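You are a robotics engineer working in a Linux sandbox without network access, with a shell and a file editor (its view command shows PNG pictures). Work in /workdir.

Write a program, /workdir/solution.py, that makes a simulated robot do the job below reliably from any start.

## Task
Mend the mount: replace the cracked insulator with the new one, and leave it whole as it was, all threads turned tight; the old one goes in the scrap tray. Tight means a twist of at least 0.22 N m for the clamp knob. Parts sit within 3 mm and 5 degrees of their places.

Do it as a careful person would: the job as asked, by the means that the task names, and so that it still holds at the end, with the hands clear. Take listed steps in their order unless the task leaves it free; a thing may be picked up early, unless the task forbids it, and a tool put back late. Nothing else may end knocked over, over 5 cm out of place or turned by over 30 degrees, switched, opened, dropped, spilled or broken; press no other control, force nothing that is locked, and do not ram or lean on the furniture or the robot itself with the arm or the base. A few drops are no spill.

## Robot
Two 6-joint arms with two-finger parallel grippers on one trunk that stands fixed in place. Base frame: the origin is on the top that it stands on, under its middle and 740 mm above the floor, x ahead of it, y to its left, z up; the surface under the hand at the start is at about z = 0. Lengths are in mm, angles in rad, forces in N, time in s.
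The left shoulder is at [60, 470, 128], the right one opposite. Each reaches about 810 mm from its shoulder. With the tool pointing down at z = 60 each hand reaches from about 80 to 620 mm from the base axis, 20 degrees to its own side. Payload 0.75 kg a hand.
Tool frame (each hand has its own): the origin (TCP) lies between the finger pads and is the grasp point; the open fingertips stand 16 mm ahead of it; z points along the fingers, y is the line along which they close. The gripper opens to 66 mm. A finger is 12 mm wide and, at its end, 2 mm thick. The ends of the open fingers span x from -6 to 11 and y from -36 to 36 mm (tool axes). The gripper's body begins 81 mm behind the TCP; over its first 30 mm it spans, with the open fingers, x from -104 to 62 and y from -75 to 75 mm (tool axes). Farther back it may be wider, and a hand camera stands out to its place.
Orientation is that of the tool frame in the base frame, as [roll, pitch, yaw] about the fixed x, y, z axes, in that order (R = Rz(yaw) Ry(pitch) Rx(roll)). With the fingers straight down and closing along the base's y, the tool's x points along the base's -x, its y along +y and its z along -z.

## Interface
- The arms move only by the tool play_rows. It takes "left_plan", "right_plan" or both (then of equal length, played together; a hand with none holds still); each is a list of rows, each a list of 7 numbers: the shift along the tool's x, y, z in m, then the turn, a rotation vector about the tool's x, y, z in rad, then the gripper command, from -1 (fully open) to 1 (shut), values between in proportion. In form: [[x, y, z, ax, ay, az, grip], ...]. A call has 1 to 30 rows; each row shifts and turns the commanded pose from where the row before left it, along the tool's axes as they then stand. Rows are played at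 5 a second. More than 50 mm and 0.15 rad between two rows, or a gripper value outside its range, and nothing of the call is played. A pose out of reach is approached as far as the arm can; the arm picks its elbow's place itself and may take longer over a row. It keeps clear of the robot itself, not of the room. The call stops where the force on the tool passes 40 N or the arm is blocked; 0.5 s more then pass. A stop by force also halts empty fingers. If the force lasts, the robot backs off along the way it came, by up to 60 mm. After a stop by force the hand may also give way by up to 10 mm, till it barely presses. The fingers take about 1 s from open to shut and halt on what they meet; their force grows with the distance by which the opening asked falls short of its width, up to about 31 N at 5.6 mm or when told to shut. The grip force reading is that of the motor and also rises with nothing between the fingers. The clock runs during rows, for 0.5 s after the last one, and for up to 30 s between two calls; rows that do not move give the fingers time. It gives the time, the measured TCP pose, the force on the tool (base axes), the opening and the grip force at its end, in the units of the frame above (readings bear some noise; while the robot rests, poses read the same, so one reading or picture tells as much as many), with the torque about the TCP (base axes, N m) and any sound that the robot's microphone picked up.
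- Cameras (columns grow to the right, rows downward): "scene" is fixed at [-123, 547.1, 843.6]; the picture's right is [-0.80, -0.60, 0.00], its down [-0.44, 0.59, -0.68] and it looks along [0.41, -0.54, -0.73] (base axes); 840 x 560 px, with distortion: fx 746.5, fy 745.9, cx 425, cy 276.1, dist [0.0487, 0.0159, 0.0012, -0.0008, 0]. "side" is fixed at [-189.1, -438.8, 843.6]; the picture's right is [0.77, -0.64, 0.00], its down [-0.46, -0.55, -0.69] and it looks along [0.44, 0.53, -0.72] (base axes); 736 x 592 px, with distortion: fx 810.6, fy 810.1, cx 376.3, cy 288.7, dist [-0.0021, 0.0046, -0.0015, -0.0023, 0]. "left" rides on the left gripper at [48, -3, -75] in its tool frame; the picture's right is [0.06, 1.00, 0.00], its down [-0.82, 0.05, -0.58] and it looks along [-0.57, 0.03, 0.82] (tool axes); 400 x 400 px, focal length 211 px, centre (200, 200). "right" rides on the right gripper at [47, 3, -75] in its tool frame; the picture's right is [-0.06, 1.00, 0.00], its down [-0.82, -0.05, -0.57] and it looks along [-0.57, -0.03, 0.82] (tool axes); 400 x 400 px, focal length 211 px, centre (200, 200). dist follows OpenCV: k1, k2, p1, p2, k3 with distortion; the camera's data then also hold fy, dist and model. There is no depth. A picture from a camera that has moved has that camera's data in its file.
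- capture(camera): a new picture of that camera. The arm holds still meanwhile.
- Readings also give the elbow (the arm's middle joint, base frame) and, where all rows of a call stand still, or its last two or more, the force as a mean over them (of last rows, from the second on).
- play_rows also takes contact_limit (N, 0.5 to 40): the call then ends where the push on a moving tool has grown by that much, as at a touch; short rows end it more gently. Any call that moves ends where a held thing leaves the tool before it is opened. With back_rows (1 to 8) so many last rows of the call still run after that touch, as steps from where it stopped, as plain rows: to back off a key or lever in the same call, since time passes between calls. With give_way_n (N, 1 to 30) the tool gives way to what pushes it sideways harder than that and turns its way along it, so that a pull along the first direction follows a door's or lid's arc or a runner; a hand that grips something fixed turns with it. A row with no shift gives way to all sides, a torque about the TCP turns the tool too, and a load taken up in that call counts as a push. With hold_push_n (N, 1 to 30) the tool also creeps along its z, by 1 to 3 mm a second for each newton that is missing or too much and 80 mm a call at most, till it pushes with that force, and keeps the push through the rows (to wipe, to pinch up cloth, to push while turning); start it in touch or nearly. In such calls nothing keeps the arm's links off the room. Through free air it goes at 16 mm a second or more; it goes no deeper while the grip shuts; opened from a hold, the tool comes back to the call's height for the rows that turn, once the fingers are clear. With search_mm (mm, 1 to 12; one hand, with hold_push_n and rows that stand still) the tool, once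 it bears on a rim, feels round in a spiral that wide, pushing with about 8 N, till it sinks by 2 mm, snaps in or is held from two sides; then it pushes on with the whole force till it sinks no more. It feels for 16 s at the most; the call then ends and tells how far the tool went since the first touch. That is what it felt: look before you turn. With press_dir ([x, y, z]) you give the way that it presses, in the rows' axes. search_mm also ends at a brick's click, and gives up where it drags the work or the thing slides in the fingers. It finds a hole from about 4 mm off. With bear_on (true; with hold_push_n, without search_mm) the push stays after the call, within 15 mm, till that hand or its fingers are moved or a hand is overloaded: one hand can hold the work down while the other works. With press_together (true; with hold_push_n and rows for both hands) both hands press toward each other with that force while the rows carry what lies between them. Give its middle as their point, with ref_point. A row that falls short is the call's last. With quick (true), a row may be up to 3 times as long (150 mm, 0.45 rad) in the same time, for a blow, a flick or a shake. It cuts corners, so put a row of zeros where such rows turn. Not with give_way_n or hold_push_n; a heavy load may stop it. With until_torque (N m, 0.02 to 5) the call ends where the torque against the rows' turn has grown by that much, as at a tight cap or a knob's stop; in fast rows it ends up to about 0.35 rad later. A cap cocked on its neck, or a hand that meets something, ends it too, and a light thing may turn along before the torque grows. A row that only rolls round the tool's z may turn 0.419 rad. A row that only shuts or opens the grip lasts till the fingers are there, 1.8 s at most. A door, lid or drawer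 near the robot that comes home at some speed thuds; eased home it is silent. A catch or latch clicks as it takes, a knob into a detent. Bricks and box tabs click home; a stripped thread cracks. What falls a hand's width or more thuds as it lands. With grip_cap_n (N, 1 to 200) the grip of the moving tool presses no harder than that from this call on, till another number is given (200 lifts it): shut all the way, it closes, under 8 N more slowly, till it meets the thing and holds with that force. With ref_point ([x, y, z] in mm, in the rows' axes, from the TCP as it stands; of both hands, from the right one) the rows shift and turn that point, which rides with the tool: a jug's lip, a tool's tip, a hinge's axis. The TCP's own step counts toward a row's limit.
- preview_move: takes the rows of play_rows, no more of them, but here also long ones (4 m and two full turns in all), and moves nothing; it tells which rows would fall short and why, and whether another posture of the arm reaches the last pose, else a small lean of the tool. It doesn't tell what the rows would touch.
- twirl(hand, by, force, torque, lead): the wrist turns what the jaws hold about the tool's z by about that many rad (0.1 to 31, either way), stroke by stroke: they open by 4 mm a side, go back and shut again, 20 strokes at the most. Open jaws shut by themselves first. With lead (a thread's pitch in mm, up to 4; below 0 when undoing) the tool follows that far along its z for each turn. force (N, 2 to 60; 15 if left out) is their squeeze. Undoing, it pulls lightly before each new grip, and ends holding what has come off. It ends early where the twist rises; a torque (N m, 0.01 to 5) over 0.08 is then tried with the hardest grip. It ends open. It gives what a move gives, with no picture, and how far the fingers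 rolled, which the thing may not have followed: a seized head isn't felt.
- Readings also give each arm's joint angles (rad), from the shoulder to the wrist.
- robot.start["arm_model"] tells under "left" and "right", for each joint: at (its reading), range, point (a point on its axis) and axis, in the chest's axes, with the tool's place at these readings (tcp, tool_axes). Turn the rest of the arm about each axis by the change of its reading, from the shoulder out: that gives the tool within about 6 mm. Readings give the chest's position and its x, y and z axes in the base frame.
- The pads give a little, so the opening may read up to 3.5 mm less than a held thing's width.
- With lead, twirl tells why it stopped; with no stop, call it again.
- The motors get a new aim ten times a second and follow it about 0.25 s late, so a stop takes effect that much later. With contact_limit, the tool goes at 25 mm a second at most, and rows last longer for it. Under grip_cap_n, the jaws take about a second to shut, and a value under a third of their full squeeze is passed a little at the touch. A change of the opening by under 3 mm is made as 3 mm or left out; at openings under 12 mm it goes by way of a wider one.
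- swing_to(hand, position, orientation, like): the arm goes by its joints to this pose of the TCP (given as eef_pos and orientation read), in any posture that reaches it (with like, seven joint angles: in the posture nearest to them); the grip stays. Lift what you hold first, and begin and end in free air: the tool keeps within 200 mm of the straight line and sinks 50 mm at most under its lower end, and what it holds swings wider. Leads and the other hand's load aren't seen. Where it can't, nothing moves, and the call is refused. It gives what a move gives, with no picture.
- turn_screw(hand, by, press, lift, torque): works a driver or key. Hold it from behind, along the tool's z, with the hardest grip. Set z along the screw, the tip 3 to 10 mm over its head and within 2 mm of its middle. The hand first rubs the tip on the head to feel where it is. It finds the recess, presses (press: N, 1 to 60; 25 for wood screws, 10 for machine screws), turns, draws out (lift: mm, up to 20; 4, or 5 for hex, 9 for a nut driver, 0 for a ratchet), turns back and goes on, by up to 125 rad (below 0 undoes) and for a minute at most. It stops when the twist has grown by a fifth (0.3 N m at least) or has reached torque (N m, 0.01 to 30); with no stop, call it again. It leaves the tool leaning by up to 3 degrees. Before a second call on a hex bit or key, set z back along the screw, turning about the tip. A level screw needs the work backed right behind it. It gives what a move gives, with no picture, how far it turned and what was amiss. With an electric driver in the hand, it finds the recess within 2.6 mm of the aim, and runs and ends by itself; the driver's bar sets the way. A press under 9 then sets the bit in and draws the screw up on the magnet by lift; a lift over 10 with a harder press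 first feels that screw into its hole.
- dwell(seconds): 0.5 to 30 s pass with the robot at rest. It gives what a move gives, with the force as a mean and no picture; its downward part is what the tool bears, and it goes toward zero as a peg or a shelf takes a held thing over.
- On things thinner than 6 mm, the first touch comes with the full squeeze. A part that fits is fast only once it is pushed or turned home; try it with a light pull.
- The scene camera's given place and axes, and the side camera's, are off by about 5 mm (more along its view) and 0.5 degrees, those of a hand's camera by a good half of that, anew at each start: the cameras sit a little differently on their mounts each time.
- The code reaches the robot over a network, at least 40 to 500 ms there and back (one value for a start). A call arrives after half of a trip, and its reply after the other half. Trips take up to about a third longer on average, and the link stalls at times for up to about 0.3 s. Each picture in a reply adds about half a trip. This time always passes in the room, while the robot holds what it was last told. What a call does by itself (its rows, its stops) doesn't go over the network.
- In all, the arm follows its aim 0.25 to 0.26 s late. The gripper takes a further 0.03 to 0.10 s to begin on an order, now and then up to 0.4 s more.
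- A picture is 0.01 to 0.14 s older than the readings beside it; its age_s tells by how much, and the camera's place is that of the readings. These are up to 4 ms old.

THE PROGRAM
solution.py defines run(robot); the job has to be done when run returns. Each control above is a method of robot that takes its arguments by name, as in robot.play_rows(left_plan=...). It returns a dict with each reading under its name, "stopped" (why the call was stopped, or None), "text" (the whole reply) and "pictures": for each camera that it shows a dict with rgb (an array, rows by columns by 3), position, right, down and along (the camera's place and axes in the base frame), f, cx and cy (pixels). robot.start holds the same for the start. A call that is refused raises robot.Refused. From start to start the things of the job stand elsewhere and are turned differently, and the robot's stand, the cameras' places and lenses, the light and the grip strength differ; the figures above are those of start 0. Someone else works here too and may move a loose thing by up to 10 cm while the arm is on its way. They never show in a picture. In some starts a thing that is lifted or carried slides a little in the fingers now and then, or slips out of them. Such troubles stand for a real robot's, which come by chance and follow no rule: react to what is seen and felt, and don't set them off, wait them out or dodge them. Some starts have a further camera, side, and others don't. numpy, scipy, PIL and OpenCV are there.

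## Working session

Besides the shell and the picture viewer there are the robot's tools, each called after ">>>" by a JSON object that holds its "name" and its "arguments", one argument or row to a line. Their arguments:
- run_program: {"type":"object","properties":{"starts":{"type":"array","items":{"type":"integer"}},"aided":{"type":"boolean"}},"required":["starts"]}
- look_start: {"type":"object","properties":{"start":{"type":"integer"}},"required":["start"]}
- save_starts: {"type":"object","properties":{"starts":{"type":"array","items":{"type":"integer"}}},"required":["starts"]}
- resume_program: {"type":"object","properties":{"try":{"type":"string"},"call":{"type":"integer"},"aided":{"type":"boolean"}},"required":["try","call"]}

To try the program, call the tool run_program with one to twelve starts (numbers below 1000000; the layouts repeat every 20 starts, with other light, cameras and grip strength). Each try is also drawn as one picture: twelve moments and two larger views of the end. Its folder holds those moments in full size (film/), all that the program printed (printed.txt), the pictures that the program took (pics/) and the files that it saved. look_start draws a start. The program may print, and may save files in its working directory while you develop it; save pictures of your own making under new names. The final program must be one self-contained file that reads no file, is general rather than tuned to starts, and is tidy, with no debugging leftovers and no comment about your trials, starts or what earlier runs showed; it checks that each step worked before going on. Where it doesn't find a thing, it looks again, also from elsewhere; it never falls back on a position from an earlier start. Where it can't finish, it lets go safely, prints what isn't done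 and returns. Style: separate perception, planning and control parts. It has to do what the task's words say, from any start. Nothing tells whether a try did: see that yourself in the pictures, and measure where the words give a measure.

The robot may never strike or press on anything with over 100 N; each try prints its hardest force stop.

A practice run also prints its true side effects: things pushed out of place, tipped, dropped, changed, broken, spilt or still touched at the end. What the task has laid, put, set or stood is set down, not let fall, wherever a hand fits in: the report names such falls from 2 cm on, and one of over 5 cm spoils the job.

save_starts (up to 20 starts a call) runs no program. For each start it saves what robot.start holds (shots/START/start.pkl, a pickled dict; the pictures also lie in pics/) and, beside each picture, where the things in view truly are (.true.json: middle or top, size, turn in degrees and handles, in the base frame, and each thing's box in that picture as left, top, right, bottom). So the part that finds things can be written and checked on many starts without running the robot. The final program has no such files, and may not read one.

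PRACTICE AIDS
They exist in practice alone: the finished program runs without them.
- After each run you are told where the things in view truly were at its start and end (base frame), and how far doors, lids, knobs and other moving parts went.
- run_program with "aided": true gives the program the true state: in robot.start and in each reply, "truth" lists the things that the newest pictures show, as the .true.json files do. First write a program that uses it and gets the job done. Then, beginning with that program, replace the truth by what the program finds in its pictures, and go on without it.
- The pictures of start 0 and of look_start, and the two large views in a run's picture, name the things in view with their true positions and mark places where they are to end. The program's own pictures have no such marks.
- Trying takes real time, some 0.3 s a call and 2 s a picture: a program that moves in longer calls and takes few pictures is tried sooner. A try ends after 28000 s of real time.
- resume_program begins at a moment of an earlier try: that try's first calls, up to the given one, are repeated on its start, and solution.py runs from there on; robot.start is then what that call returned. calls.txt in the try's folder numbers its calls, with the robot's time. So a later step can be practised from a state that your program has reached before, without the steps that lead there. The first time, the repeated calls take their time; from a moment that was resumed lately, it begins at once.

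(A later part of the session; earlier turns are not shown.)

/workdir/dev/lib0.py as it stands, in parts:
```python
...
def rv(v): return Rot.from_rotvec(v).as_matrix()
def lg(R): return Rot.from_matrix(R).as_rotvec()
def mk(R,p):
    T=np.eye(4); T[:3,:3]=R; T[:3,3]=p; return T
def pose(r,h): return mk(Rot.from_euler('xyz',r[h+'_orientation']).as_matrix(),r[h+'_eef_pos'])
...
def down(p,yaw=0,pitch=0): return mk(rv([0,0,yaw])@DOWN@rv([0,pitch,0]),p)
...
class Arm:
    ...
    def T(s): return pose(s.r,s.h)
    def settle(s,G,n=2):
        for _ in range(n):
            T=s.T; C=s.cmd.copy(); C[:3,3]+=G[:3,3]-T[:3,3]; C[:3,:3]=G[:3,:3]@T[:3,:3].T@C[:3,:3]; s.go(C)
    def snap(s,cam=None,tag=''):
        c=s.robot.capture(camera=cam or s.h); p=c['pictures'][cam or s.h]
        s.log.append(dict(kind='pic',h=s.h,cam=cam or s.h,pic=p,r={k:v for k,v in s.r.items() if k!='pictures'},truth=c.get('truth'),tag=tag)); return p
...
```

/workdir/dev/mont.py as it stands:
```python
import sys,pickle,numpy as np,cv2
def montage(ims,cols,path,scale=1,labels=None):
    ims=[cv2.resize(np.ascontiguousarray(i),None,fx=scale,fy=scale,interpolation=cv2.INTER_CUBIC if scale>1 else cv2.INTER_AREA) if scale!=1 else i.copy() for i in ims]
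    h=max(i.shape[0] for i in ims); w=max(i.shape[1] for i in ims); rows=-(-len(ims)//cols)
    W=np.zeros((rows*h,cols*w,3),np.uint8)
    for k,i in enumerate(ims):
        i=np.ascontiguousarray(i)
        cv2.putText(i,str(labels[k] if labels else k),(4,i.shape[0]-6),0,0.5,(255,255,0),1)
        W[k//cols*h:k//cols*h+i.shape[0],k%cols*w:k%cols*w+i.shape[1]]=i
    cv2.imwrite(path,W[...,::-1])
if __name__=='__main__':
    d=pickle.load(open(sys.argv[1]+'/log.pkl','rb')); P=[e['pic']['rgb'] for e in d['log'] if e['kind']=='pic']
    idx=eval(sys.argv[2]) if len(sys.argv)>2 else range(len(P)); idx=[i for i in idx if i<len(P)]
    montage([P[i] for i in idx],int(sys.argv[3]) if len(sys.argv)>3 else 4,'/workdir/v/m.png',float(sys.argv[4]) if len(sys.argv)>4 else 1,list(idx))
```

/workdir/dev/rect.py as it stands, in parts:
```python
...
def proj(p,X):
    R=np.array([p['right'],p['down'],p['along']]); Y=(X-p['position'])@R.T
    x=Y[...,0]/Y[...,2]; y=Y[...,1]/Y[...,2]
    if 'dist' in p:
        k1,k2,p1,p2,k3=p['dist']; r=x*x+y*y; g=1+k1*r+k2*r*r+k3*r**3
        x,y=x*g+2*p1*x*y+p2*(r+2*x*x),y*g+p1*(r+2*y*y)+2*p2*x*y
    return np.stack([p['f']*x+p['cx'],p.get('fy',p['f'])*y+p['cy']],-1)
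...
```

View /workdir/v/m.png

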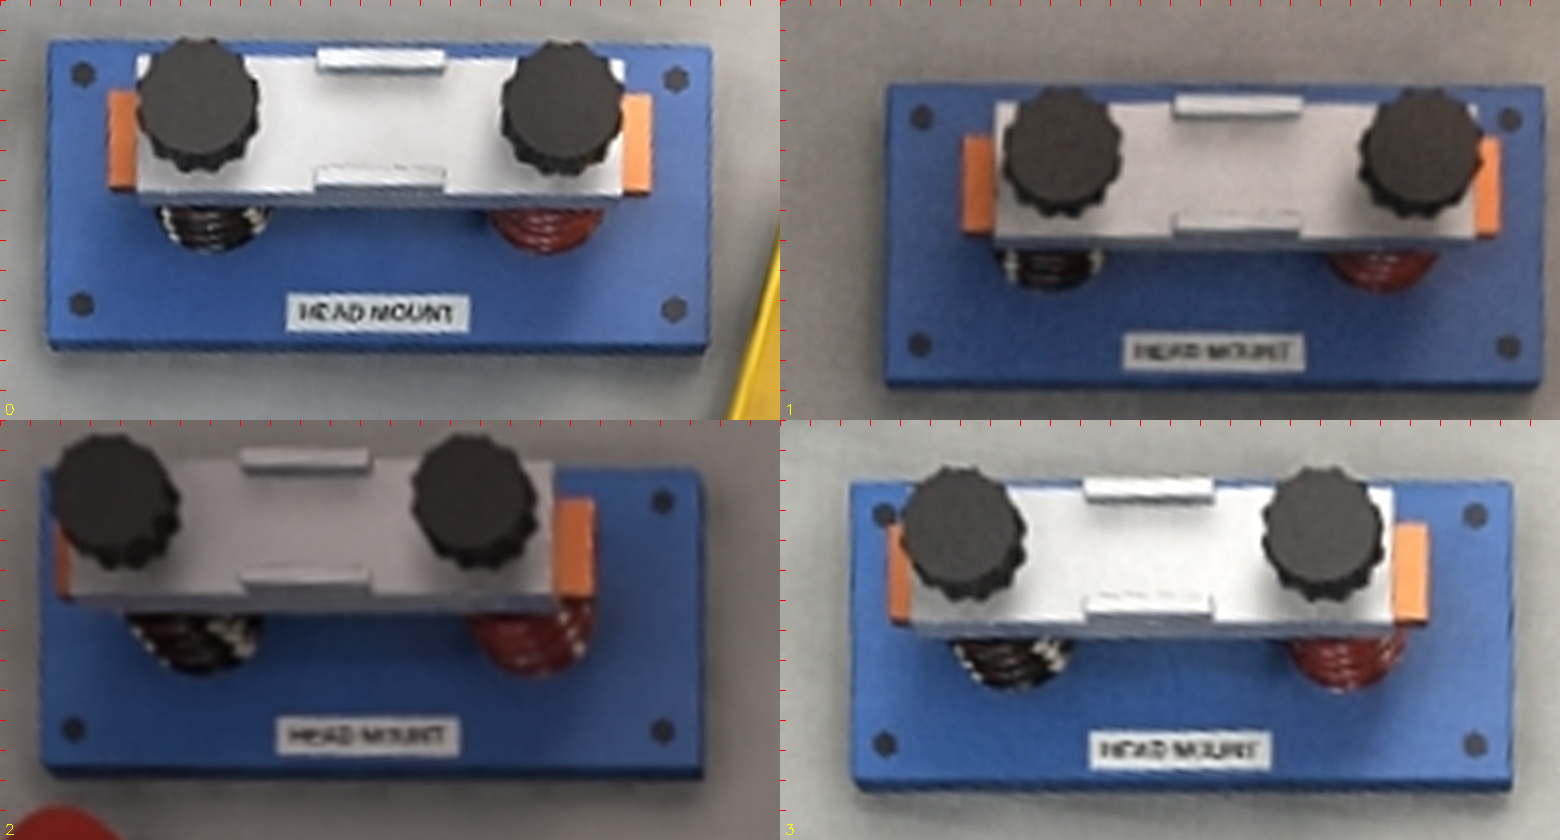

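```bash
cd /workdir; cat > dev/vis0.py <<'E'
from lib0 import *
import cv2
from scipy import ndimage as ndi
def inv(T): return mk(T[:3,:3].T,-T[:3,:3].T@T[:3,3])
def app(T,P): return np.asarray(P)@T[:3,:3].T+T[:3,3]
def tr(x,y,z): return mk(np.eye(3),[x,y,z])
def campose(p):
    u,_,v=np.linalg.svd(np.array([p['right'],p['down'],p['along']]).T); return mk(u@v,p['position'])
def pix(p,Y):
    z=np.maximum(Y[...,2],1e-3); x=Y[...,0]/z; y=Y[...,1]/z
    if 'dist' in p:
        k1,k2,p1,p2,k3=p['dist']; r=x*x+y*y; g=1+k1*r+k2*r*r+k3*r**3
        x,y=x*g+2*p1*x*y+p2*(r+2*x*x),y*g+p1*(r+2*y*y)+2*p2*x*y
    return np.stack([p['f']*x+p['cx']-.5,p.get('fy',p['f'])*y+p['cy']-.5],-1)
class Box:
    def __init__(s,lo,hi,mat): s.lo=np.array(lo,float); s.hi=np.array(hi,float); s.mat=mat
    def hit(s,o,d):
        with np.errstate(divide='ignore',invalid='ignore'):
            a=(s.lo-o)/d; b=(s.hi-o)/d
        t0=np.minimum(a,b).max(-1); t1=np.maximum(a,b).min(-1)
        return np.where((t0<t1)&(t0>0),t0,np.inf)
    def edges(s,eye,step):
        P=[];Tn=[]
        seen=lambda k,side: eye[k]>s.hi[k] if side else eye[k]<s.lo[k]
        for k in range(3):
            i,j=(k+1)%3,(k+2)%3
            for a in (0,1):
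                for b in (0,1):
                    if seen(i,a)==seen(j,b): continue
                    n=max(1,int((s.hi[k]-s.lo[k])/step)); p=np.zeros((n,3))
                    p[:,k]=s.lo[k]+(np.arange(n)+.5)/n*(s.hi[k]-s.lo[k]); p[:,i]=(s.lo,s.hi)[a][i]; p[:,j]=(s.lo,s.hi)[b][j]
                    P.append(p); Tn.append(np.tile(np.eye(3)[k],(n,1)))
        return np.vstack(P),np.vstack(Tn),(s.lo+s.hi)/2
class Cyl:
    def __init__(s,x,y,r,z0,z1,mat): s.c=np.array([x,y],float); s.r=r; s.z0=z0; s.z1=z1; s.mat=mat
    def hit(s,o,d):
        e=o[:2]-s.c; a=(d[...,:2]**2).sum(-1)+1e-12; b=d[...,:2]@e; disc=b*b-a*(e@e-s.r**2); q=np.sqrt(np.maximum(disc,0))
        with np.errstate(divide='ignore',invalid='ignore'):
            za=(s.z0-o[2])/d[...,2]; zb=(s.z1-o[2])/d[...,2]
        t0=np.maximum((-b-q)/a,np.minimum(za,zb)); t1=np.minimum((-b+q)/a,np.maximum(za,zb))
        return np.where((disc>0)&(t0<t1)&(t0>0),t0,np.inf)
    def edges(s,eye,step):
        n=max(12,int(6.28*s.r/step)); a=np.arange(n)*2*np.pi/n; u=np.c_[np.cos(a),np.sin(a)]; e=eye[:2]-s.c
        facing=u@e>s.r; z=np.where(facing==(eye[2]>s.z1),s.z0,s.z1)
        P=[np.c_[s.c+s.r*u,z]]; Tn=[np.c_[-u[:,1],u[:,0],0*a]]
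        D=np.linalg.norm(e); m=int((s.z1-s.z0)/step)
        if D>s.r*1.2 and m:
            for sg in (-1,1):
                b=np.arctan2(e[1],e[0])+sg*np.arccos(s.r/D)
                P.append(np.c_[np.tile(s.c+s.r*np.array([np.cos(b),np.sin(b)]),(m,1)),s.z0+(np.arange(m)+.5)/m*(s.z1-s.z0)]); Tn.append(np.tile([0,0,1.],(m,1)))
        return np.vstack(P),np.vstack(Tn),np.r_[s.c,(s.z0+s.z1)/2]
def mount(full=True):
    S=[Box([-50,-110,0],[50,110,15],'blue'),Box([-46,-30,15],[-34,30,15.2],'label')]
    S+=[Cyl(x,y,4.2,15,15.6,'bolt') for x in (-38,38) for y in (-98,98)]
    if full:
        for y in (-55,55): S+=[Cyl(0,y,20.5,15,60,'ins'),Cyl(0,y,17.6,92,106,'knob'),Cyl(0,y,10,82,92,'neck')]
        S+=[Box([-15,-85,60],[15,85,68],'copper'),Box([-21,-75,68],[21,75,82],'alu'),Box([-21,-20,82],[-16,20,90],'lug'),Box([16,-20,82],[21,20,90],'lug')]
    return S
def cast(S,o,d):
    t=np.array([s.hit(o,d) for s in S]); return t.min(0),np.where(np.isfinite(t.min(0)),t.argmin(0),-1)
def feats(rgb):
    I=cv2.GaussianBlur(rgb.astype(np.float32),(0,0),0.6); s=I.sum(-1)+30
    return dict(I=I,blue=(I[...,2]-I[...,0])/s,copper=(I[...,0]-I[...,2])/s,dark=-np.log(s/3)/3)
def samp(A,uv): return cv2.remap(A,uv[...,0].astype(np.float32),uv[...,1].astype(np.float32),cv2.INTER_LINEAR,borderMode=cv2.BORDER_REPLICATE)
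RULE={'blue':('blue',1),'label':('blue',-1),'bolt':('blue',-1),'copper':('copper',1),'knob':('dark',1)}
def measure(p,F,S,C,rng,step=3,use=None):
    eye=C[:3,3]; Ci=inv(C); out=[]
    for k,s in enumerate(S):
        if s.mat not in (use or RULE): continue
        P,Tn,c=s.edges(eye,step); t,_=cast(S,eye,P-eye); ok=t>1-0.8/np.linalg.norm(P-eye,axis=1)
        uv=pix(p,app(Ci,P)); d=pix(p,app(Ci,P+0.1*Tn))-uv; n=np.c_[d[:,1],-d[:,0]]; n/=np.linalg.norm(n,axis=1)[:,None]+1e-9
        n*=np.sign(((uv-pix(p,app(Ci,c)))*n).sum(1))[:,None]
        ok&=(uv>4).all(1)&(uv<np.array(p['rgb'].shape[1::-1])-5).all(1)
        P,uv,n=P[ok],uv[ok],n[ok]
        if not len(P): continue
        ts=np.arange(-rng-1,rng+1.01,.5); f,sg=RULE[s.mat]; prof=sg*samp(F[f],uv[:,None]+ts[:,None]*n[:,None])
        g=prof[:,:-4]-prof[:,4:]; i=(g*(1-0.3*(ts[2:-2]/rng)**2)).argmax(1); ar=np.arange(len(P)); off=ts[2:-2][i]; good=g[ar,i]>0.05
        e=uv+off[:,None]*n; ts=np.arange(-2.5,2.51,.25); col=samp(F['I'],e[:,None]+ts[:,None]*n[:,None])
        a=col[:,:2].mean(1); b=col[:,-2:].mean(1); m=np.clip(((col-b[:,None])*(a-b)[:,None]).sum(-1)/(((a-b)**2).sum(-1)[:,None]+1),-.1,1.1)
        e=e+((m[:,1:]+m[:,:-1]).sum(1)*.125-2.5)[:,None]*n
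        good&=(b.max(1)>45)&(np.linalg.norm(a-b,axis=1)>15)
        out.append((P[good],e[good],n[good],np.full(good.sum(),k)))
    return [np.concatenate(x) for x in zip(*out)]
def step6(T,x,c): return T@tr(*c)@mk(rv(x[3:]),x[:3])@tr(*-np.array(c))
def fit(p,S,C,rngs=(12,8,5,3,2,2),use=None):
    F=feats(p['rgb'])
    for rng in rngs:
        P,e,n,k=measure(p,F,S,C,rng,use=use); M=inv(C)
        res=lambda M:((pix(p,app(M,P))-e)*n).sum(1)
        for it in range(4):
            r=res(M); sc=np.array([1,1,1,.01,.01,.01]); J=np.array([(res(step6(M,d*sc*.01,[0,0,40]))-r)/.01 for d in np.eye(6)]).T
            w=1/(1+(r/(rng*.2))**2); H=J.T@(J*w[:,None])+np.eye(6)*.02*rng; M=step6(M,-np.linalg.solve(H,J.T@(w*r))*sc,[0,0,40])
        C=inv(M)
    return C,res(M),e,k
def coarse(p,S,C):
    F=feats(p['rgb']); b=(F['blue']>0.12).astype(np.float32)[::2,::2]; v,u=np.mgrid[0:400:2,0:400:2]
    d=np.stack([(u+.5-p['cx'])/p['f'],(v+.5-p['cy'])/p['f'],1+0.*u],-1)@C[:3,:3].T; _,k=cast(S,C[:3,3],d); m=(k==0).astype(np.float32)
    m=m-cv2.GaussianBlur(m,(0,0),6); sc=cv2.matchTemplate(cv2.copyMakeBorder(b,20,20,20,20,0),m,cv2.TM_CCORR); y,x=np.unravel_index(sc.argmax(),sc.shape)
    c=np.array([u[k==0].mean(),v[k==0].mean()]); a=np.r_[(c-200)/p['f'],1]; b=np.r_[(c+2*np.array([x-20,y-20])-200)/p['f'],1]
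    return C@mk(rv(np.cross(b,a)/np.linalg.norm(a)/np.linalg.norm(b)),[0,0,0])
def draw(p,S,C,z=2,e=None):
    im=cv2.resize(p['rgb'],None,fx=z,fy=z,interpolation=cv2.INTER_CUBIC)
    for s in S:
        P,_,_=s.edges(C[:3,3],2); t,_=cast(S,C[:3,3],P-C[:3,3])
        for u in (pix(p,app(inv(C),P[t>0.99]))+.5)*z-.5:
            if 0<=u[0]<im.shape[1]-1 and 0<=u[1]<im.shape[0]-1: im[int(round(u[1])),int(round(u[0]))]=0,255,0
    return im
E
cat > dev/an2.py <<'E'
import sys; sys.path.insert(0,'/workdir/dev')
from vis0 import *
from mont import montage
f=lambda v,p=1:' '.join(f'{x:6.{p}f}' for x in v)
d=pickle.load(open(sys.argv[1]+'/log.pkl','rb')); M=tr(280,0,0); S=mount(); ims=[]
for e in [e for e in d['log'] if e['kind']=='pic']:
    p=e['pic']; C0=campose(p); T=pose(e['r'],e['h']); X=inv(T)@C0
    C,r,ee,k=fit(p,S,coarse(p,S,inv(M)@C0)); Tt=M@C@inv(X)
    print(f(T[:3,3],0),'| dp',f(Tt[:3,3]-T[:3,3]),'| dw',f(np.degrees(lg(Tt[:3,:3]@T[:3,:3].T)),2),'| n',len(r),'%.2f'%np.median(abs(r)),{m:round(float(np.median(r[[S[j].mat==m for j in k]])),2) for m in RULE if any(S[j].mat==m for j in k)})
    ims.append(draw(p,S,C))
print(X)
montage([ims[i][:560] for i in (2,4,8,9)],2,'/workdir/v/m.png')
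E
python3 dev/an2.py runs/003_start6
```

```text
   261      2    202 | dp    2.8    3.9    3.1 | dw   1.31  -0.41   3.66 | n 309 0.37 {'blue': 0.05, 'label': -0.62, 'bolt': 0.79, 'copper': -0.02, 'knob': -0.16}
   261     -1    148 | dp    3.0    4.0    3.1 | dw   1.33  -0.30   3.45 | n 263 0.28 {'blue': 0.05, 'label': -0.67, 'bolt': 0.89, 'copper': -0.76, 'knob': -0.28}
   280     53    141 | dp    2.5    3.7    2.7 | dw   1.46  -0.71   3.24 | n 247 0.27 {'blue': -0.01, 'label': -0.59, 'bolt': 0.86, 'copper': -0.11, 'knob': -0.2}
   282    -47    153 | dp    1.4    6.0    1.6 | dw   1.15  -0.43   3.80 | n 307 0.34 {'blue': 0.07, 'label': -0.58, 'bolt': 0.56, 'copper': -0.25, 'knob': -0.21}
   221      8    119 | dp    2.6    3.3    3.6 | dw   1.45  -0.33   3.31 | n 244 0.22 {'blue': 0.07, 'label': -0.71, 'bolt': 0.85, 'knob': -0.09}
   219    106    124 | dp    0.3    5.1    3.0 | dw   0.88  -1.34   2.95 | n 213 0.19 {'blue': 0.04, 'label': -0.59, 'bolt': 0.9, 'copper': 0.42, 'knob': -0.18}
   257     60    161 | dp    3.2    4.4    3.0 | dw   1.40  -0.44   3.50 | n 264 0.31 {'blue': 0.04, 'label': -0.47, 'bolt': 0.68, 'copper': 0.28, 'knob': -0.17}
   279    106    152 | dp    4.3    4.7    3.7 | dw   1.75  -0.08   3.33 | n 375 0.24 {'blue': -0.02, 'label': -0.42, 'bolt': 0.72, 'copper': 0.06, 'knob': -0.05}
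   280     66    151 | dp    3.8    4.2    2.8 | dw   1.63  -0.22   3.36 | n 381 0.27 {'blue': 0.04, 'label': -0.35, 'bolt': 0.57, 'copper': 1.07, 'knob': -0.17}
   280     10    150 | dp    4.1    4.5    2.4 | dw   1.28  -0.29   3.42 | n 307 0.26 {'blue': 0.12, 'label': -0.32, 'bolt': 0.87, 'copper': -0.02, 'knob': -0.25}
   280     10    202 | dp    4.0    4.9    2.4 | dw   1.18  -0.21   3.61 | n 319 0.24 {'blue': 0.04, 'label': -0.44, 'bolt': 0.63, 'copper': 0.01, 'knob': 0.15}
   280    105    241 | dp    4.6    5.1    4.2 | dw   1.73   0.04   3.60 | n 365 0.24 {'blue': -0.04, 'label': -0.57, 'bolt': 0.51, 'copper': 0.19, 'knob': 0.28}
   261    -20    162 | dp    2.3    3.4    2.5 | dw   1.39  -0.83   3.54 | n 265 0.33 {'blue': 0.07, 'label': -0.46, 'bolt': 0.54, 'copper': -0.21, 'knob': -0.1}
   278    -46    163 | dp    1.4    4.1    1.8 | dw   1.56  -0.79   3.82 | n 360 0.24 {'blue': 0.05, 'label': -0.37, 'bolt': 0.61, 'copper': 0.15, 'knob': -0.16}
   279      6    137 | dp    2.6    1.5    2.6 | dw   2.09  -0.90   3.44 | n 226 0.31 {'blue': 0.09, 'label': -0.41, 'bolt': 0.53, 'knob': -0.33}
   220      6    233 | dp    3.7    4.2    3.3 | dw   1.35  -0.35   3.75 | n 325 0.31 {'blue': 0.02, 'label': -0.55, 'bolt': 0.58, 'copper': -0.07, 'knob': 0.2}
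   220      6    234 | dp    3.7    4.1    3.6 | dw   1.31  -0.39   3.90 | n 325 0.33 {'blue': -0.0, 'label': -0.63, 'bolt': 0.56, 'copper': -0.07, 'knob': 0.16}
   219      6    234 | dp    3.4    4.0    3.6 | dw   1.38  -0.41   3.84 | n 323 0.35 {'blue': 0.02, 'label': -0.48, 'bolt': 0.48, 'copper': -0.09, 'knob': 0.03}
   220      6    235 | dp    3.7    4.6    3.3 | dw   1.20  -0.37   3.77 | n 298 0.36 {'blue': 0.04, 'label': -0.55, 'bolt': 0.53, 'copper': -0.21, 'knob': 0.18}
   219      6    236 | dp    3.9    4.6    3.0 | dw   1.20  -0.41   3.76 | n 302 0.35 {'blue': 0.05, 'label': -0.54, 'bolt': 0.55, 'copper': -0.12, 'knob': 0.14}
   219      7    238 | dp    3.4    4.1    3.2 | dw   1.31  -0.46   3.88 | n 319 0.33 {'blue': 0.03, 'label': -0.55, 'bolt': 0.49, 'copper': -0.0, 'knob': -0.09}
   219      7    239 | dp    3.2    3.7    3.4 | dw   1.37  -0.50   3.94 | n 322 0.33 {'blue': 0.04, 'label': -0.62, 'bolt': 0.47, 'copper': -0.02, 'knob': 0.0}
[[ 5.77665666e-02 -8.16665689e-01 -5.74212657e-01  4.81580099e+01]
 [ 9.98330115e-01  4.72163405e-02  3.32805933e-02 -2.71899025e+00]
 [-6.68982881e-05 -5.75176294e-01  8.18029478e-01 -7.54845227e+01]
 [ 0.00000000e+00  0.00000000e+00  0.00000000e+00  1.00000000e+00]]
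```

View /workdir/v/m.png

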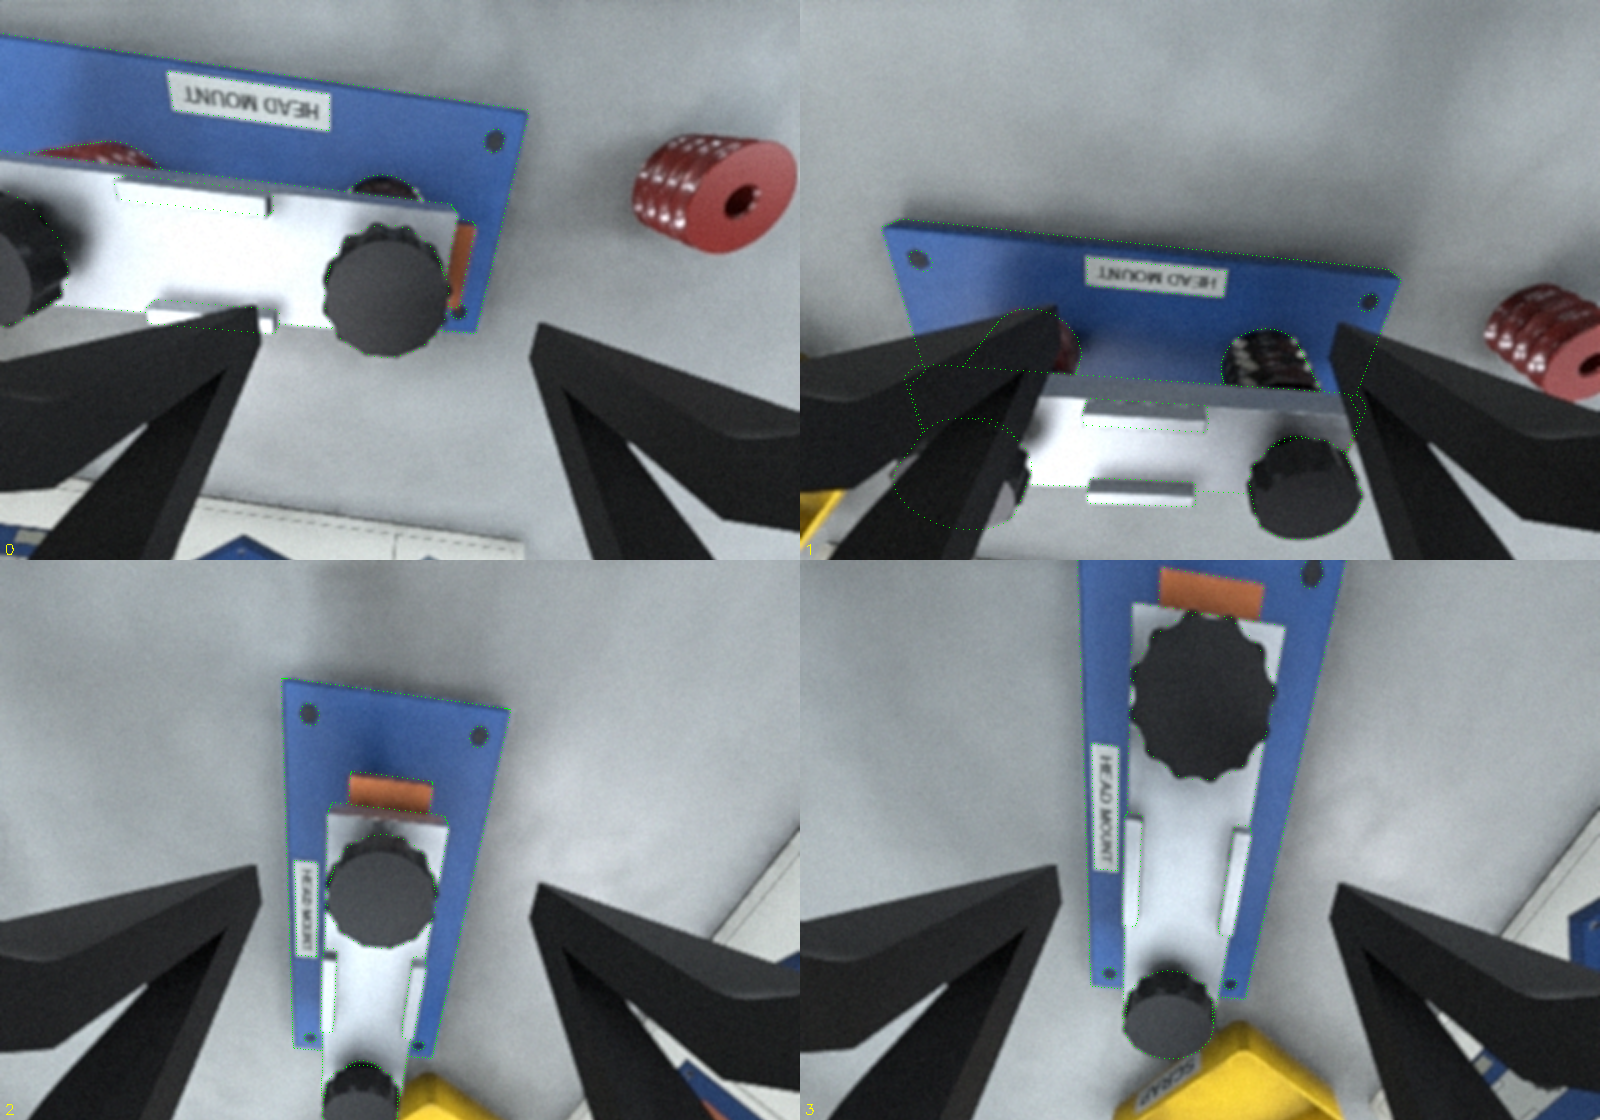

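```bash
cd /workdir; cat > dev/an3.py <<'E'
import sys; sys.path.insert(0,'/workdir/dev')
from vis0 import *
from mont import montage
ims=[]
for i,h in [(1,'left'),(1,'right'),(2,'right'),(3,'right'),(16,'left'),(19,'right')]:
    s=pickle.load(open(f'/workdir/shots/{i}/start.pkl','rb')); p=s['pictures'][h]
    im=(255*(p['rgb']/255.)**0.55).astype(np.uint8)
    ims.append(im[130:260,70:330])
montage(ims,2,'/workdir/v/m.png',3)
E
python3 dev/an3.py
```

```text
(no output)
```

View /workdir/v/m.png

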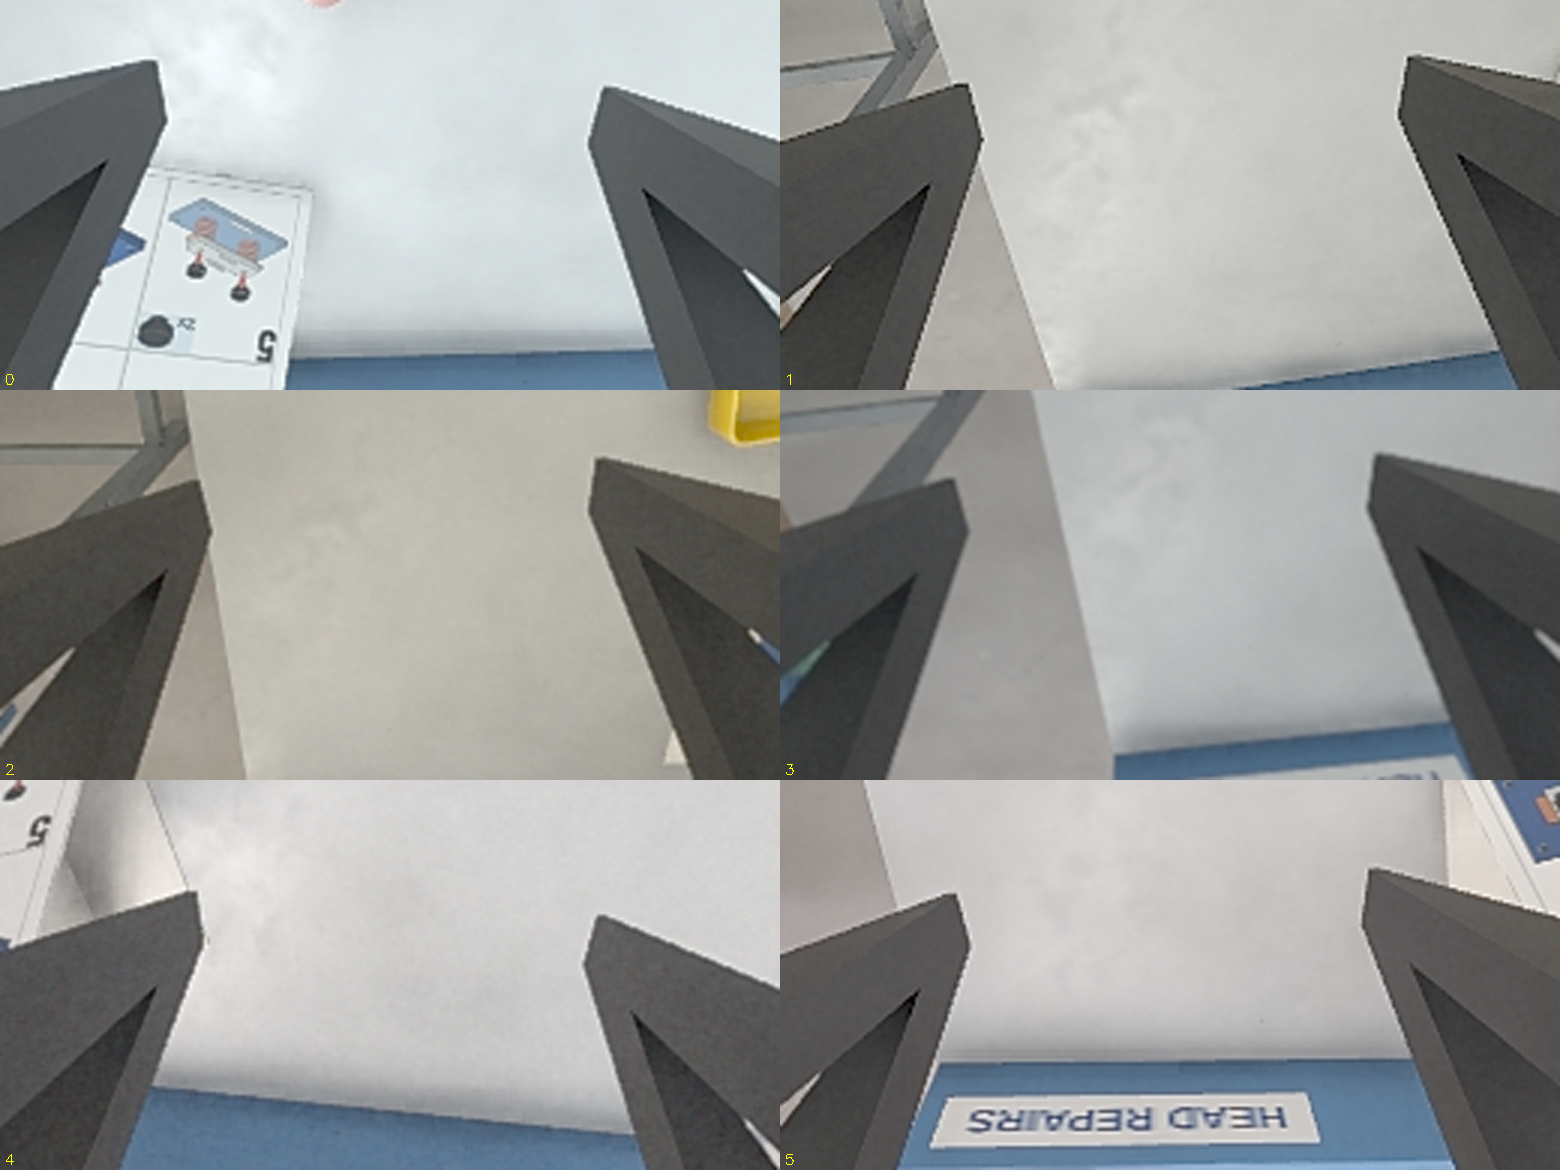

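>>> {"name": "save_starts", "arguments": {
  "starts": [20,21,22,23,24,25,26,27,28,29,30,31,32,33,34,35,36,37,38,39]
}}

```text
shots/20: start.pkl, pics/000_scene.true.json, pics/000_right.true.json, pics/000_left.true.json, pics/000_side.true.json
shots/21: start.pkl, pics/000_scene.true.json, pics/000_right.true.json, pics/000_left.true.json, pics/000_side.true.json
shots/22: start.pkl, pics/000_scene.true.json, pics/000_right.true.json, pics/000_left.true.json, pics/000_side.true.json
shots/23: start.pkl, pics/000_scene.true.json, pics/000_right.true.json, pics/000_left.true.json, pics/000_side.true.json
shots/24: start.pkl, pics/000_scene.true.json, pics/000_right.true.json, pics/000_left.true.json, pics/000_side.true.json
shots/25: start.pkl, pics/000_scene.true.json, pics/000_right.true.json, pics/000_left.true.json, pics/000_side.true.json
shots/26: start.pkl, pics/000_scene.true.json, pics/000_right.true.json, pics/000_left.true.json, pics/000_side.true.json
shots/27: start.pkl, pics/000_scene.true.json, pics/000_right.true.json, pics/000_left.true.json, pics/000_side.true.json
shots/28: start.pkl, pics/000_scene.true.json, pics/000_right.true.json, pics/000_left.true.json, pics/000_side.true.json
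shots/29: start.pkl, pics/000_scene.true.json, pics/000_right.true.json, pics/000_left.true.json, pics/000_side.true.json
shots/30: start.pkl, pics/000_scene.true.json, pics/000_right.true.json, pics/000_left.true.json, pics/000_side.true.json
shots/31: start.pkl, pics/000_scene.true.json, pics/000_right.true.json, pics/000_left.true.json, pics/000_side.true.json
shots/32: start.pkl, pics/000_scene.true.json, pics/000_right.true.json, pics/000_left.true.json, pics/000_side.true.json
shots/33: start.pkl, pics/000_scene.true.json, pics/000_right.true.json, pics/000_left.true.json, pics/000_side.true.json
shots/34: start.pkl, pics/000_scene.true.json, pics/000_right.true.json, pics/000_left.true.json, pics/000_side.true.json
shots/35: start.pkl, pics/000_scene.true.json, pics/000_right.true.json, pics/000_left.true.json, pics/000_side.true.json
shots/36: start.pkl, pics/000_scene.true.json, pics/000_right.true.json, pics/000_left.true.json, pics/000_side.true.json
shots/37: start.pkl, pics/000_scene.true.json, pics/000_right.true.json, pics/000_left.true.json, pics/000_side.true.json
shots/38: start.pkl, pics/000_scene.true.json, pics/000_right.true.json, pics/000_left.true.json, pics/000_side.true.json
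shots/39: start.pkl, pics/000_scene.true.json, pics/000_right.true.json, pics/000_left.true.json, pics/000_side.true.json
```

```bash
cd /workdir; cat > dev/an4.py <<'E'
import sys; sys.path.insert(0,'/workdir/dev')
from vis0 import *
from scipy.optimize import least_squares
from scipy.sparse import lil_matrix
from mont import montage
def outline(g,w,n=10):
    xo,yo,xa,ya,xb,xi,yi=g; P=[];Tn=[]
    for sg in (-1,1):
        V=np.array([[xo,w/2+yo,-14],[xa,w/2+ya,16],[xb,w/2,16],[xb,w/2,16],[xi,w/2+yi,-24]]); V[:,1]*=sg
        A=np.array([xa,sg*w/2,16])
        for a,b,lo,hi in ((V[1],V[0],.1,.8),(A,V[2],.2,.8),(V[3],V[4],.08,.9)):
            t=np.linspace(lo,hi,n)[:,None]; P.append(a+(b-a)*t); Tn.append(np.tile(b-a,(n,1)))
    return np.vstack(P),np.vstack(Tn)
def edges(p,X,g,w,rng,shift=np.zeros(2)):
    P,Tn=outline(g,w); uv=pix(p,app(inv(X),P)); d=pix(p,app(inv(X),P+.01*Tn))-uv; n=np.c_[d[:,1],-d[:,0]]; n/=np.linalg.norm(n,axis=1)[:,None]
    c=pix(p,app(inv(X),np.array([[3,np.sign(y)*(w/2+2),0] for y in P[:,1]]))); n*=np.sign(((uv-c)*n).sum(1))[:,None]
    return uv+shift,n
g=np.array([10,14,4.5,1,-4.5,-7,0.]); data=[]
for i in range(40):
    s=pickle.load(open(f'/workdir/shots/{i}/start.pkl','rb'))
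    for h in ('left','right'):
        p=s['pictures'][h]; X0=inv(pose(s,h))@campose(p); w=s[h+'_width']; G=cv2.GaussianBlur(p['rgb'].astype(np.float32).mean(2),(0,0),.6); D=np.log(G+15)
        uv,n=edges(p,X0,g,w,0); E=[]
        for half in (slice(0,30),slice(30,60)):
            sh=np.mgrid[-20:21,-20:21].reshape(2,-1).T; u=uv[half][None]+sh[:,None]
            sc=np.minimum(samp(D,u+2*n[half])-samp(D,u-2*n[half]),0.8).sum(1); u=uv[half]+sh[sc.argmax()]; nn=n[half]
            ts=np.arange(-7,7.01,.5); pr=samp(D,u[:,None]+ts[:,None]*nn[:,None]); gr=pr[:,4:]-pr[:,:-4]; e=u+ts[2:-2][gr.argmax(1)][:,None]*nn
            ts=np.arange(-2.5,2.51,.25); col=samp(G,e[:,None]+ts[:,None]*nn[:,None]); a=col[:,:2].mean(1)[:,None]; b=col[:,-2:].mean(1)[:,None]; m=np.clip((col-b)/(a-b),-.1,1.1)
            E.append(e+((m[:,1:]+m[:,:-1]).sum(1)*.125-2.5)[:,None]*nn)
        data.append((p,X0,w,np.vstack(E),h))
def res(x):
    g=x[:7]; R=[]
    for k,(p,X0,w,E,h) in enumerate(data):
        d=x[7+6*k:13+6*k]; X=X0@mk(rv(d[3:]*.01),d[:3]); uv,n=edges(p,X,g,w,0); R+=[((E-uv)*n).sum(1)/.6,d[:3]/2.5,d[3:]/.5]
    return np.concatenate(R)
N=len(data); sp=lil_matrix((N*66,7+6*N)); sp[:,:7]=1
for k in range(N): sp[k*66:k*66+66,7+6*k:13+6*k]=1
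o=least_squares(res,np.r_[g,np.zeros(6*N)],jac_sparsity=sp,loss='soft_l1',max_nfev=40)
np.set_printoptions(precision=2,suppress=True)
d=o.x[7:].reshape(-1,6); print(o.x[:7]); print('mean',d.mean(0),d[::2].mean(0),d[1::2].mean(0),'std',d.std(0),'max',abs(d).max(0)); r=o.fun.reshape(N,66)[:,:60]*.6; print(np.median(abs(r)),np.median(r,0))
print([np.round(x[1][:3,3],1) for x in data[:6]])
E
python3 dev/an4.py
```

```text
[ 12.9   19.24   8.     2.69  -1.51 -12.77   2.37]
mean [ 0.45 -0.45  0.7  -0.04 -0.42  0.21] [ 0.71 -0.33  1.55 -0.08 -0.77  0.22] [ 0.19 -0.56 -0.15  0.01 -0.06  0.19] std [2.29 1.86 4.05 0.64 1.9  1.3 ] max [14.    6.59 16.46  3.34 14.29  9.48]
0.1112269175601463 [-0.15 -0.04 -0.02  0.01  0.01  0.04  0.07  0.05  0.1   0.06 -0.05 -0.04
 -0.01 -0.01 -0.02 -0.01 -0.   -0.01 -0.   -0.01 -0.15  0.02  0.01  0.02
  0.03  0.04  0.05  0.03  0.01  0.01 -0.11 -0.04 -0.01  0.02  0.05  0.07
  0.09  0.07  0.07  0.07 -0.07 -0.05 -0.05 -0.02 -0.01 -0.01  0.   -0.
 -0.03 -0.02 -0.03  0.04  0.05  0.03  0.03  0.03  0.02  0.05  0.03  0.04]
[array([ 48.1,  -3. , -75.5]), array([ 46.8,   2.2, -75.9]), array([ 47.3,  -3.7, -75.5]), array([ 47.3,   3.6, -76.1]), array([ 47.9,  -2.6, -75.6]), array([ 46.9,   2.2, -74.5])]
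```

```bash
cd /workdir; cat >> dev/an4.py <<'E'
bad=(abs(r)>1).mean(1); print(np.round(bad,2))
data=[x for x,b in zip(data,bad) if b<0.04]; x0=np.r_[o.x[:7],d[bad<0.04].ravel()]
N=len(data); sp=lil_matrix((N*66,7+6*N)); sp[:,:7]=1
for k in range(N): sp[k*66:k*66+66,7+6*k:13+6*k]=1
o=least_squares(res,x0,jac_sparsity=sp,loss='soft_l1',max_nfev=100,x_scale='jac')
d=o.x[7:].reshape(-1,6); print(N,o.x[:7]); print('mean',d.mean(0),'std',d.std(0),'max',abs(d).max(0)); r=o.fun.reshape(N,66)[:,:60]*.6; print(np.median(abs(r)))
for h in ('left','right'):
    k=np.array([x[4]==h for x in data]); Xs=np.array([x[1] for x in data])[k]; print(h,d[k].mean(0),Xs[:,:3,3].mean(0),Xs[:,:3,3].std(0),np.array([lg(X[:3,:3]) for X in Xs]).mean(0)*100,np.array([lg(X[:3,:3]) for X in Xs]).std(0)*100)
    Xt=np.array([X@mk(rv(e[3:]*.01),e[:3]) for X,e in zip(Xs,d[k])]); print(Xt[:,:3,3].mean(0),Xt[:,:3,3].std(0))
E
python3 dev/an4.py | tail -14
```

```text
[array([ 48.1,  -3. , -75.5]), array([ 46.8,   2.2, -75.9]), array([ 47.3,  -3.7, -75.5]), array([ 47.3,   3.6, -76.1]), array([ 47.9,  -2.6, -75.6]), array([ 46.9,   2.2, -74.5])]
[0.5  0.05 0.   0.05 0.02 0.02 0.   0.03 0.   0.08 0.03 0.03 0.   0.
 0.   0.   0.   0.   0.35 0.03 0.   0.03 0.07 0.3  0.   0.   0.02 0.13
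 0.   0.02 0.   0.08 0.03 0.   0.3  0.   0.27 0.13 0.   0.   0.32 0.03
 0.   0.02 0.   0.08 0.   0.17 0.   0.15 0.   0.03 0.05 0.05 0.28 0.05
 0.   0.03 0.18 0.05 0.08 0.   0.22 0.1  0.02 0.02 0.22 0.03 0.   0.
 0.   0.03 0.   0.17 0.05 0.   0.42 0.2  0.05 0.  ]
49 [ 13.69  14.93   7.36   2.69  -2.14 -14.55   2.91]
mean [ 0.22 -0.26  0.43  0.    0.   -0.06] std [1.71 1.48 3.37 0.17 0.17 0.32] max [3.65 5.82 9.02 0.5  0.38 0.68]
0.07027489174654417
left [-0.04 -0.13  0.84  0.01  0.05 -0.15] [ 47.59  -2.81 -75.55] [0.34 0.36 0.16] [-49.02 -46.18 145.98] [0.09 0.1  0.11]
[ 47.21  -2.83 -74.79] [2.61 1.81 2.79]
right [ 0.5  -0.4  -0.01 -0.   -0.05  0.04] [ 47.49   2.75 -75.84] [0.48 0.5  0.32] [-46.89 -49.77 157.48] [0.11 0.17 0.09]
[ 47.79   3.26 -75.62] [1.84 1.58 2.69]
```

```bash
cd /workdir; cat >> dev/vis0.py <<'E'
FG=np.array([13.69,14.93,7.36,2.69,-2.14,-14.55,2.91])
def outline(g,w,n=10):
    xo,yo,xa,ya,xb,xi,yi=g; P=[];Tn=[]
    for sg in (-1,1):
        V=np.array([[xo,w/2+yo,-14],[xa,w/2+ya,16],[xb,w/2,16],[xb,w/2,16],[xi,w/2+yi,-24]]); V[:,1]*=sg
        A=np.array([xa,sg*w/2,16])
        for a,b,lo,hi in ((V[1],V[0],.1,.8),(A,V[2],.2,.8),(V[3],V[4],.08,.9)):
            t=np.linspace(lo,hi,n)[:,None]; P.append(a+(b-a)*t); Tn.append(np.tile(b-a,(n,1)))
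    return np.vstack(P),np.vstack(Tn)
def fedges(p,X,w):
    P,Tn=outline(FG,w); uv=pix(p,app(inv(X),P)); d=pix(p,app(inv(X),P+.01*Tn))-uv; n=np.c_[d[:,1],-d[:,0]]; n/=np.linalg.norm(n,axis=1)[:,None]
    c=pix(p,app(inv(X),np.array([[3,np.sign(y)*(w/2+2),0] for y in P[:,1]]))); n*=np.sign(((uv-c)*n).sum(1))[:,None]
    return uv,n
def fingercal(p,X0,w):
    from scipy.optimize import least_squares
    G=cv2.GaussianBlur(p['rgb'].astype(np.float32).mean(2),(0,0),.6); D=np.log(G+15); uv,n=fedges(p,X0,w); E=[]
    for half in (slice(0,30),slice(30,60)):
        sh=np.mgrid[-20:21,-20:21].reshape(2,-1).T; u=uv[half][None]+sh[:,None]
        sc=np.minimum(samp(D,u+2*n[half])-samp(D,u-2*n[half]),0.8).sum(1); u=uv[half]+sh[sc.argmax()]; nn=n[half]
        ts=np.arange(-7,7.01,.5); pr=samp(D,u[:,None]+ts[:,None]*nn[:,None]); gr=pr[:,4:]-pr[:,:-4]; e=u+ts[2:-2][gr.argmax(1)][:,None]*nn
        ts=np.arange(-2.5,2.51,.25); col=samp(G,e[:,None]+ts[:,None]*nn[:,None]); a=col[:,:2].mean(1)[:,None]; b=col[:,-2:].mean(1)[:,None]; m=np.clip((col-b)/(a-b),-.1,1.1)
        E.append(e+((m[:,1:]+m[:,:-1]).sum(1)*.125-2.5)[:,None]*nn)
    E=np.vstack(E); XX=lambda d:X0@mk(rv(d[3:]*.01),d[:3])
    def res(d):
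        uv,n=fedges(p,XX(d),w); return np.r_[((E-uv)*n).sum(1)/.6,d[:3]/2.5,d[3:]/.4]
    o=least_squares(res,np.zeros(6),loss='soft_l1'); return XX(o.x),o.x,np.median(abs(o.fun[:60]))*.6
f_=lambda v,p=1:' '.join(f'{x:6.{p}f}' for x in v)
class Eye(Arm):
    dp=np.zeros(3); dR=np.eye(3); X=None
    def cal(s):
        p=s.snap(); s.X,d,m=fingercal(p,inv(s.T)@campose(p),s.r[s.h+'_width']); print('fingercal',f_(d,2),m); return p
    def true(s): T=s.T; return mk(s.dR@T[:3,:3],T[:3,3]+s.dp)
    def toread(s,G): return mk(s.dR.T@G[:3,:3],G[:3,3]-s.dp)
    def fix(s,M,S,p=None,first=False,tag=''):
        p=p or s.snap(tag=tag); C=inv(M)@s.true()@s.X
        C,r,_,_=fit(p,S,coarse(p,S,C)) if first else fit(p,S,C,(8,5,3,2,2))
        Tt=M@C@inv(s.X); T=s.T; s.dp=Tt[:3,3]-T[:3,3]; s.dR=Tt[:3,:3]@T[:3,:3].T; s.log[-1].update(C=C,X=s.X)
        print('fix',tag,f_(Tt[:3,3]),'| dp',f_(s.dp),'| dw',f_(np.degrees(lg(s.dR)),2),len(r),'%.2f'%np.median(abs(r)))
    def to(s,G,n=0,**kw):
        G=s.toread(G); s.go(G,**kw); s.settle(G,n)
    def nudge(s,G,**kw):
        T=s.true(); C=s.cmd.copy(); C[:3,3]+=G[:3,3]-T[:3,3]; C[:3,:3]=s.dR.T@G[:3,:3]@s.T[:3,:3].T@C[:3,:3]; s.go(C,**kw)
    def err(s,G,tag=''):
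        T=s.true(); print('err',tag,f_(T[:3,3]-G[:3,3]),f_(np.degrees(lg(T[:3,:3]@G[:3,:3].T)),2),s.r[s.h+'_wrist_force'],s.r[s.h+'_width'],s.r['stopped'])
    def twirl(s,**kw):
        s.r=s.robot.twirl(hand=s.h,**kw); s.cmd=s.T
        print('TWIRL',kw,{k:v for k,v in s.r.items() if k not in('text','pictures','truth') and not k.startswith(('chest','right' if s.h=='left' else 'left'))})
E
sed -i "s/Box(\[-46,-30,15\],\[-34,30,15.2\],'label')/Box([-46.5,-30.5,15],[-33.5,30.5,15.2],'label')/; s/Cyl(x,y,4.2,15,15.6/Cyl(x,y,3.7,15,15.4/" dev/vis0.py
cat > solution.py <<'E'
import sys; sys.path.insert(0,'/workdir/dev')
from vis0 import *
def run(robot):
    log=[]
    L=Eye(robot,'left',log); Rr=Eye(robot,'right',log)
    M=np.array([t['centre'] for t in robot.start['truth'] if t['name']=='copper feed bar'][0]); M[2]=0; m=M; M=tr(*M); S=mount()
    try:
        Rr.go(down([250,-380,280]))
        L.go(down(m+[-20,55,200])); p=L.cal(); L.fix(M,S,p,True)
        G=down(m+[0,55,135]); L.to(G,2); L.fix(M,S); L.err(G)
        G=down(m+[0,55,102]); L.nudge(G,step=10); L.err(G)
        for i in range(3): L.nudge(G); L.err(G)
        L.fix(M,S); L.err(G)
        L.twirl(by=-6.3,lead=-1.25,force=20); L.snap(); L.snap('scene'); L.err(G)
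        print(L.r['text'])
        L.twirl(by=-31,lead=-1.25,force=20); L.snap(); L.snap('scene'); L.err(G)
    finally:
        pickle.dump(dict(log=log,start=robot.start),open('log.pkl','wb'))
E
```

```text
(no output)
```

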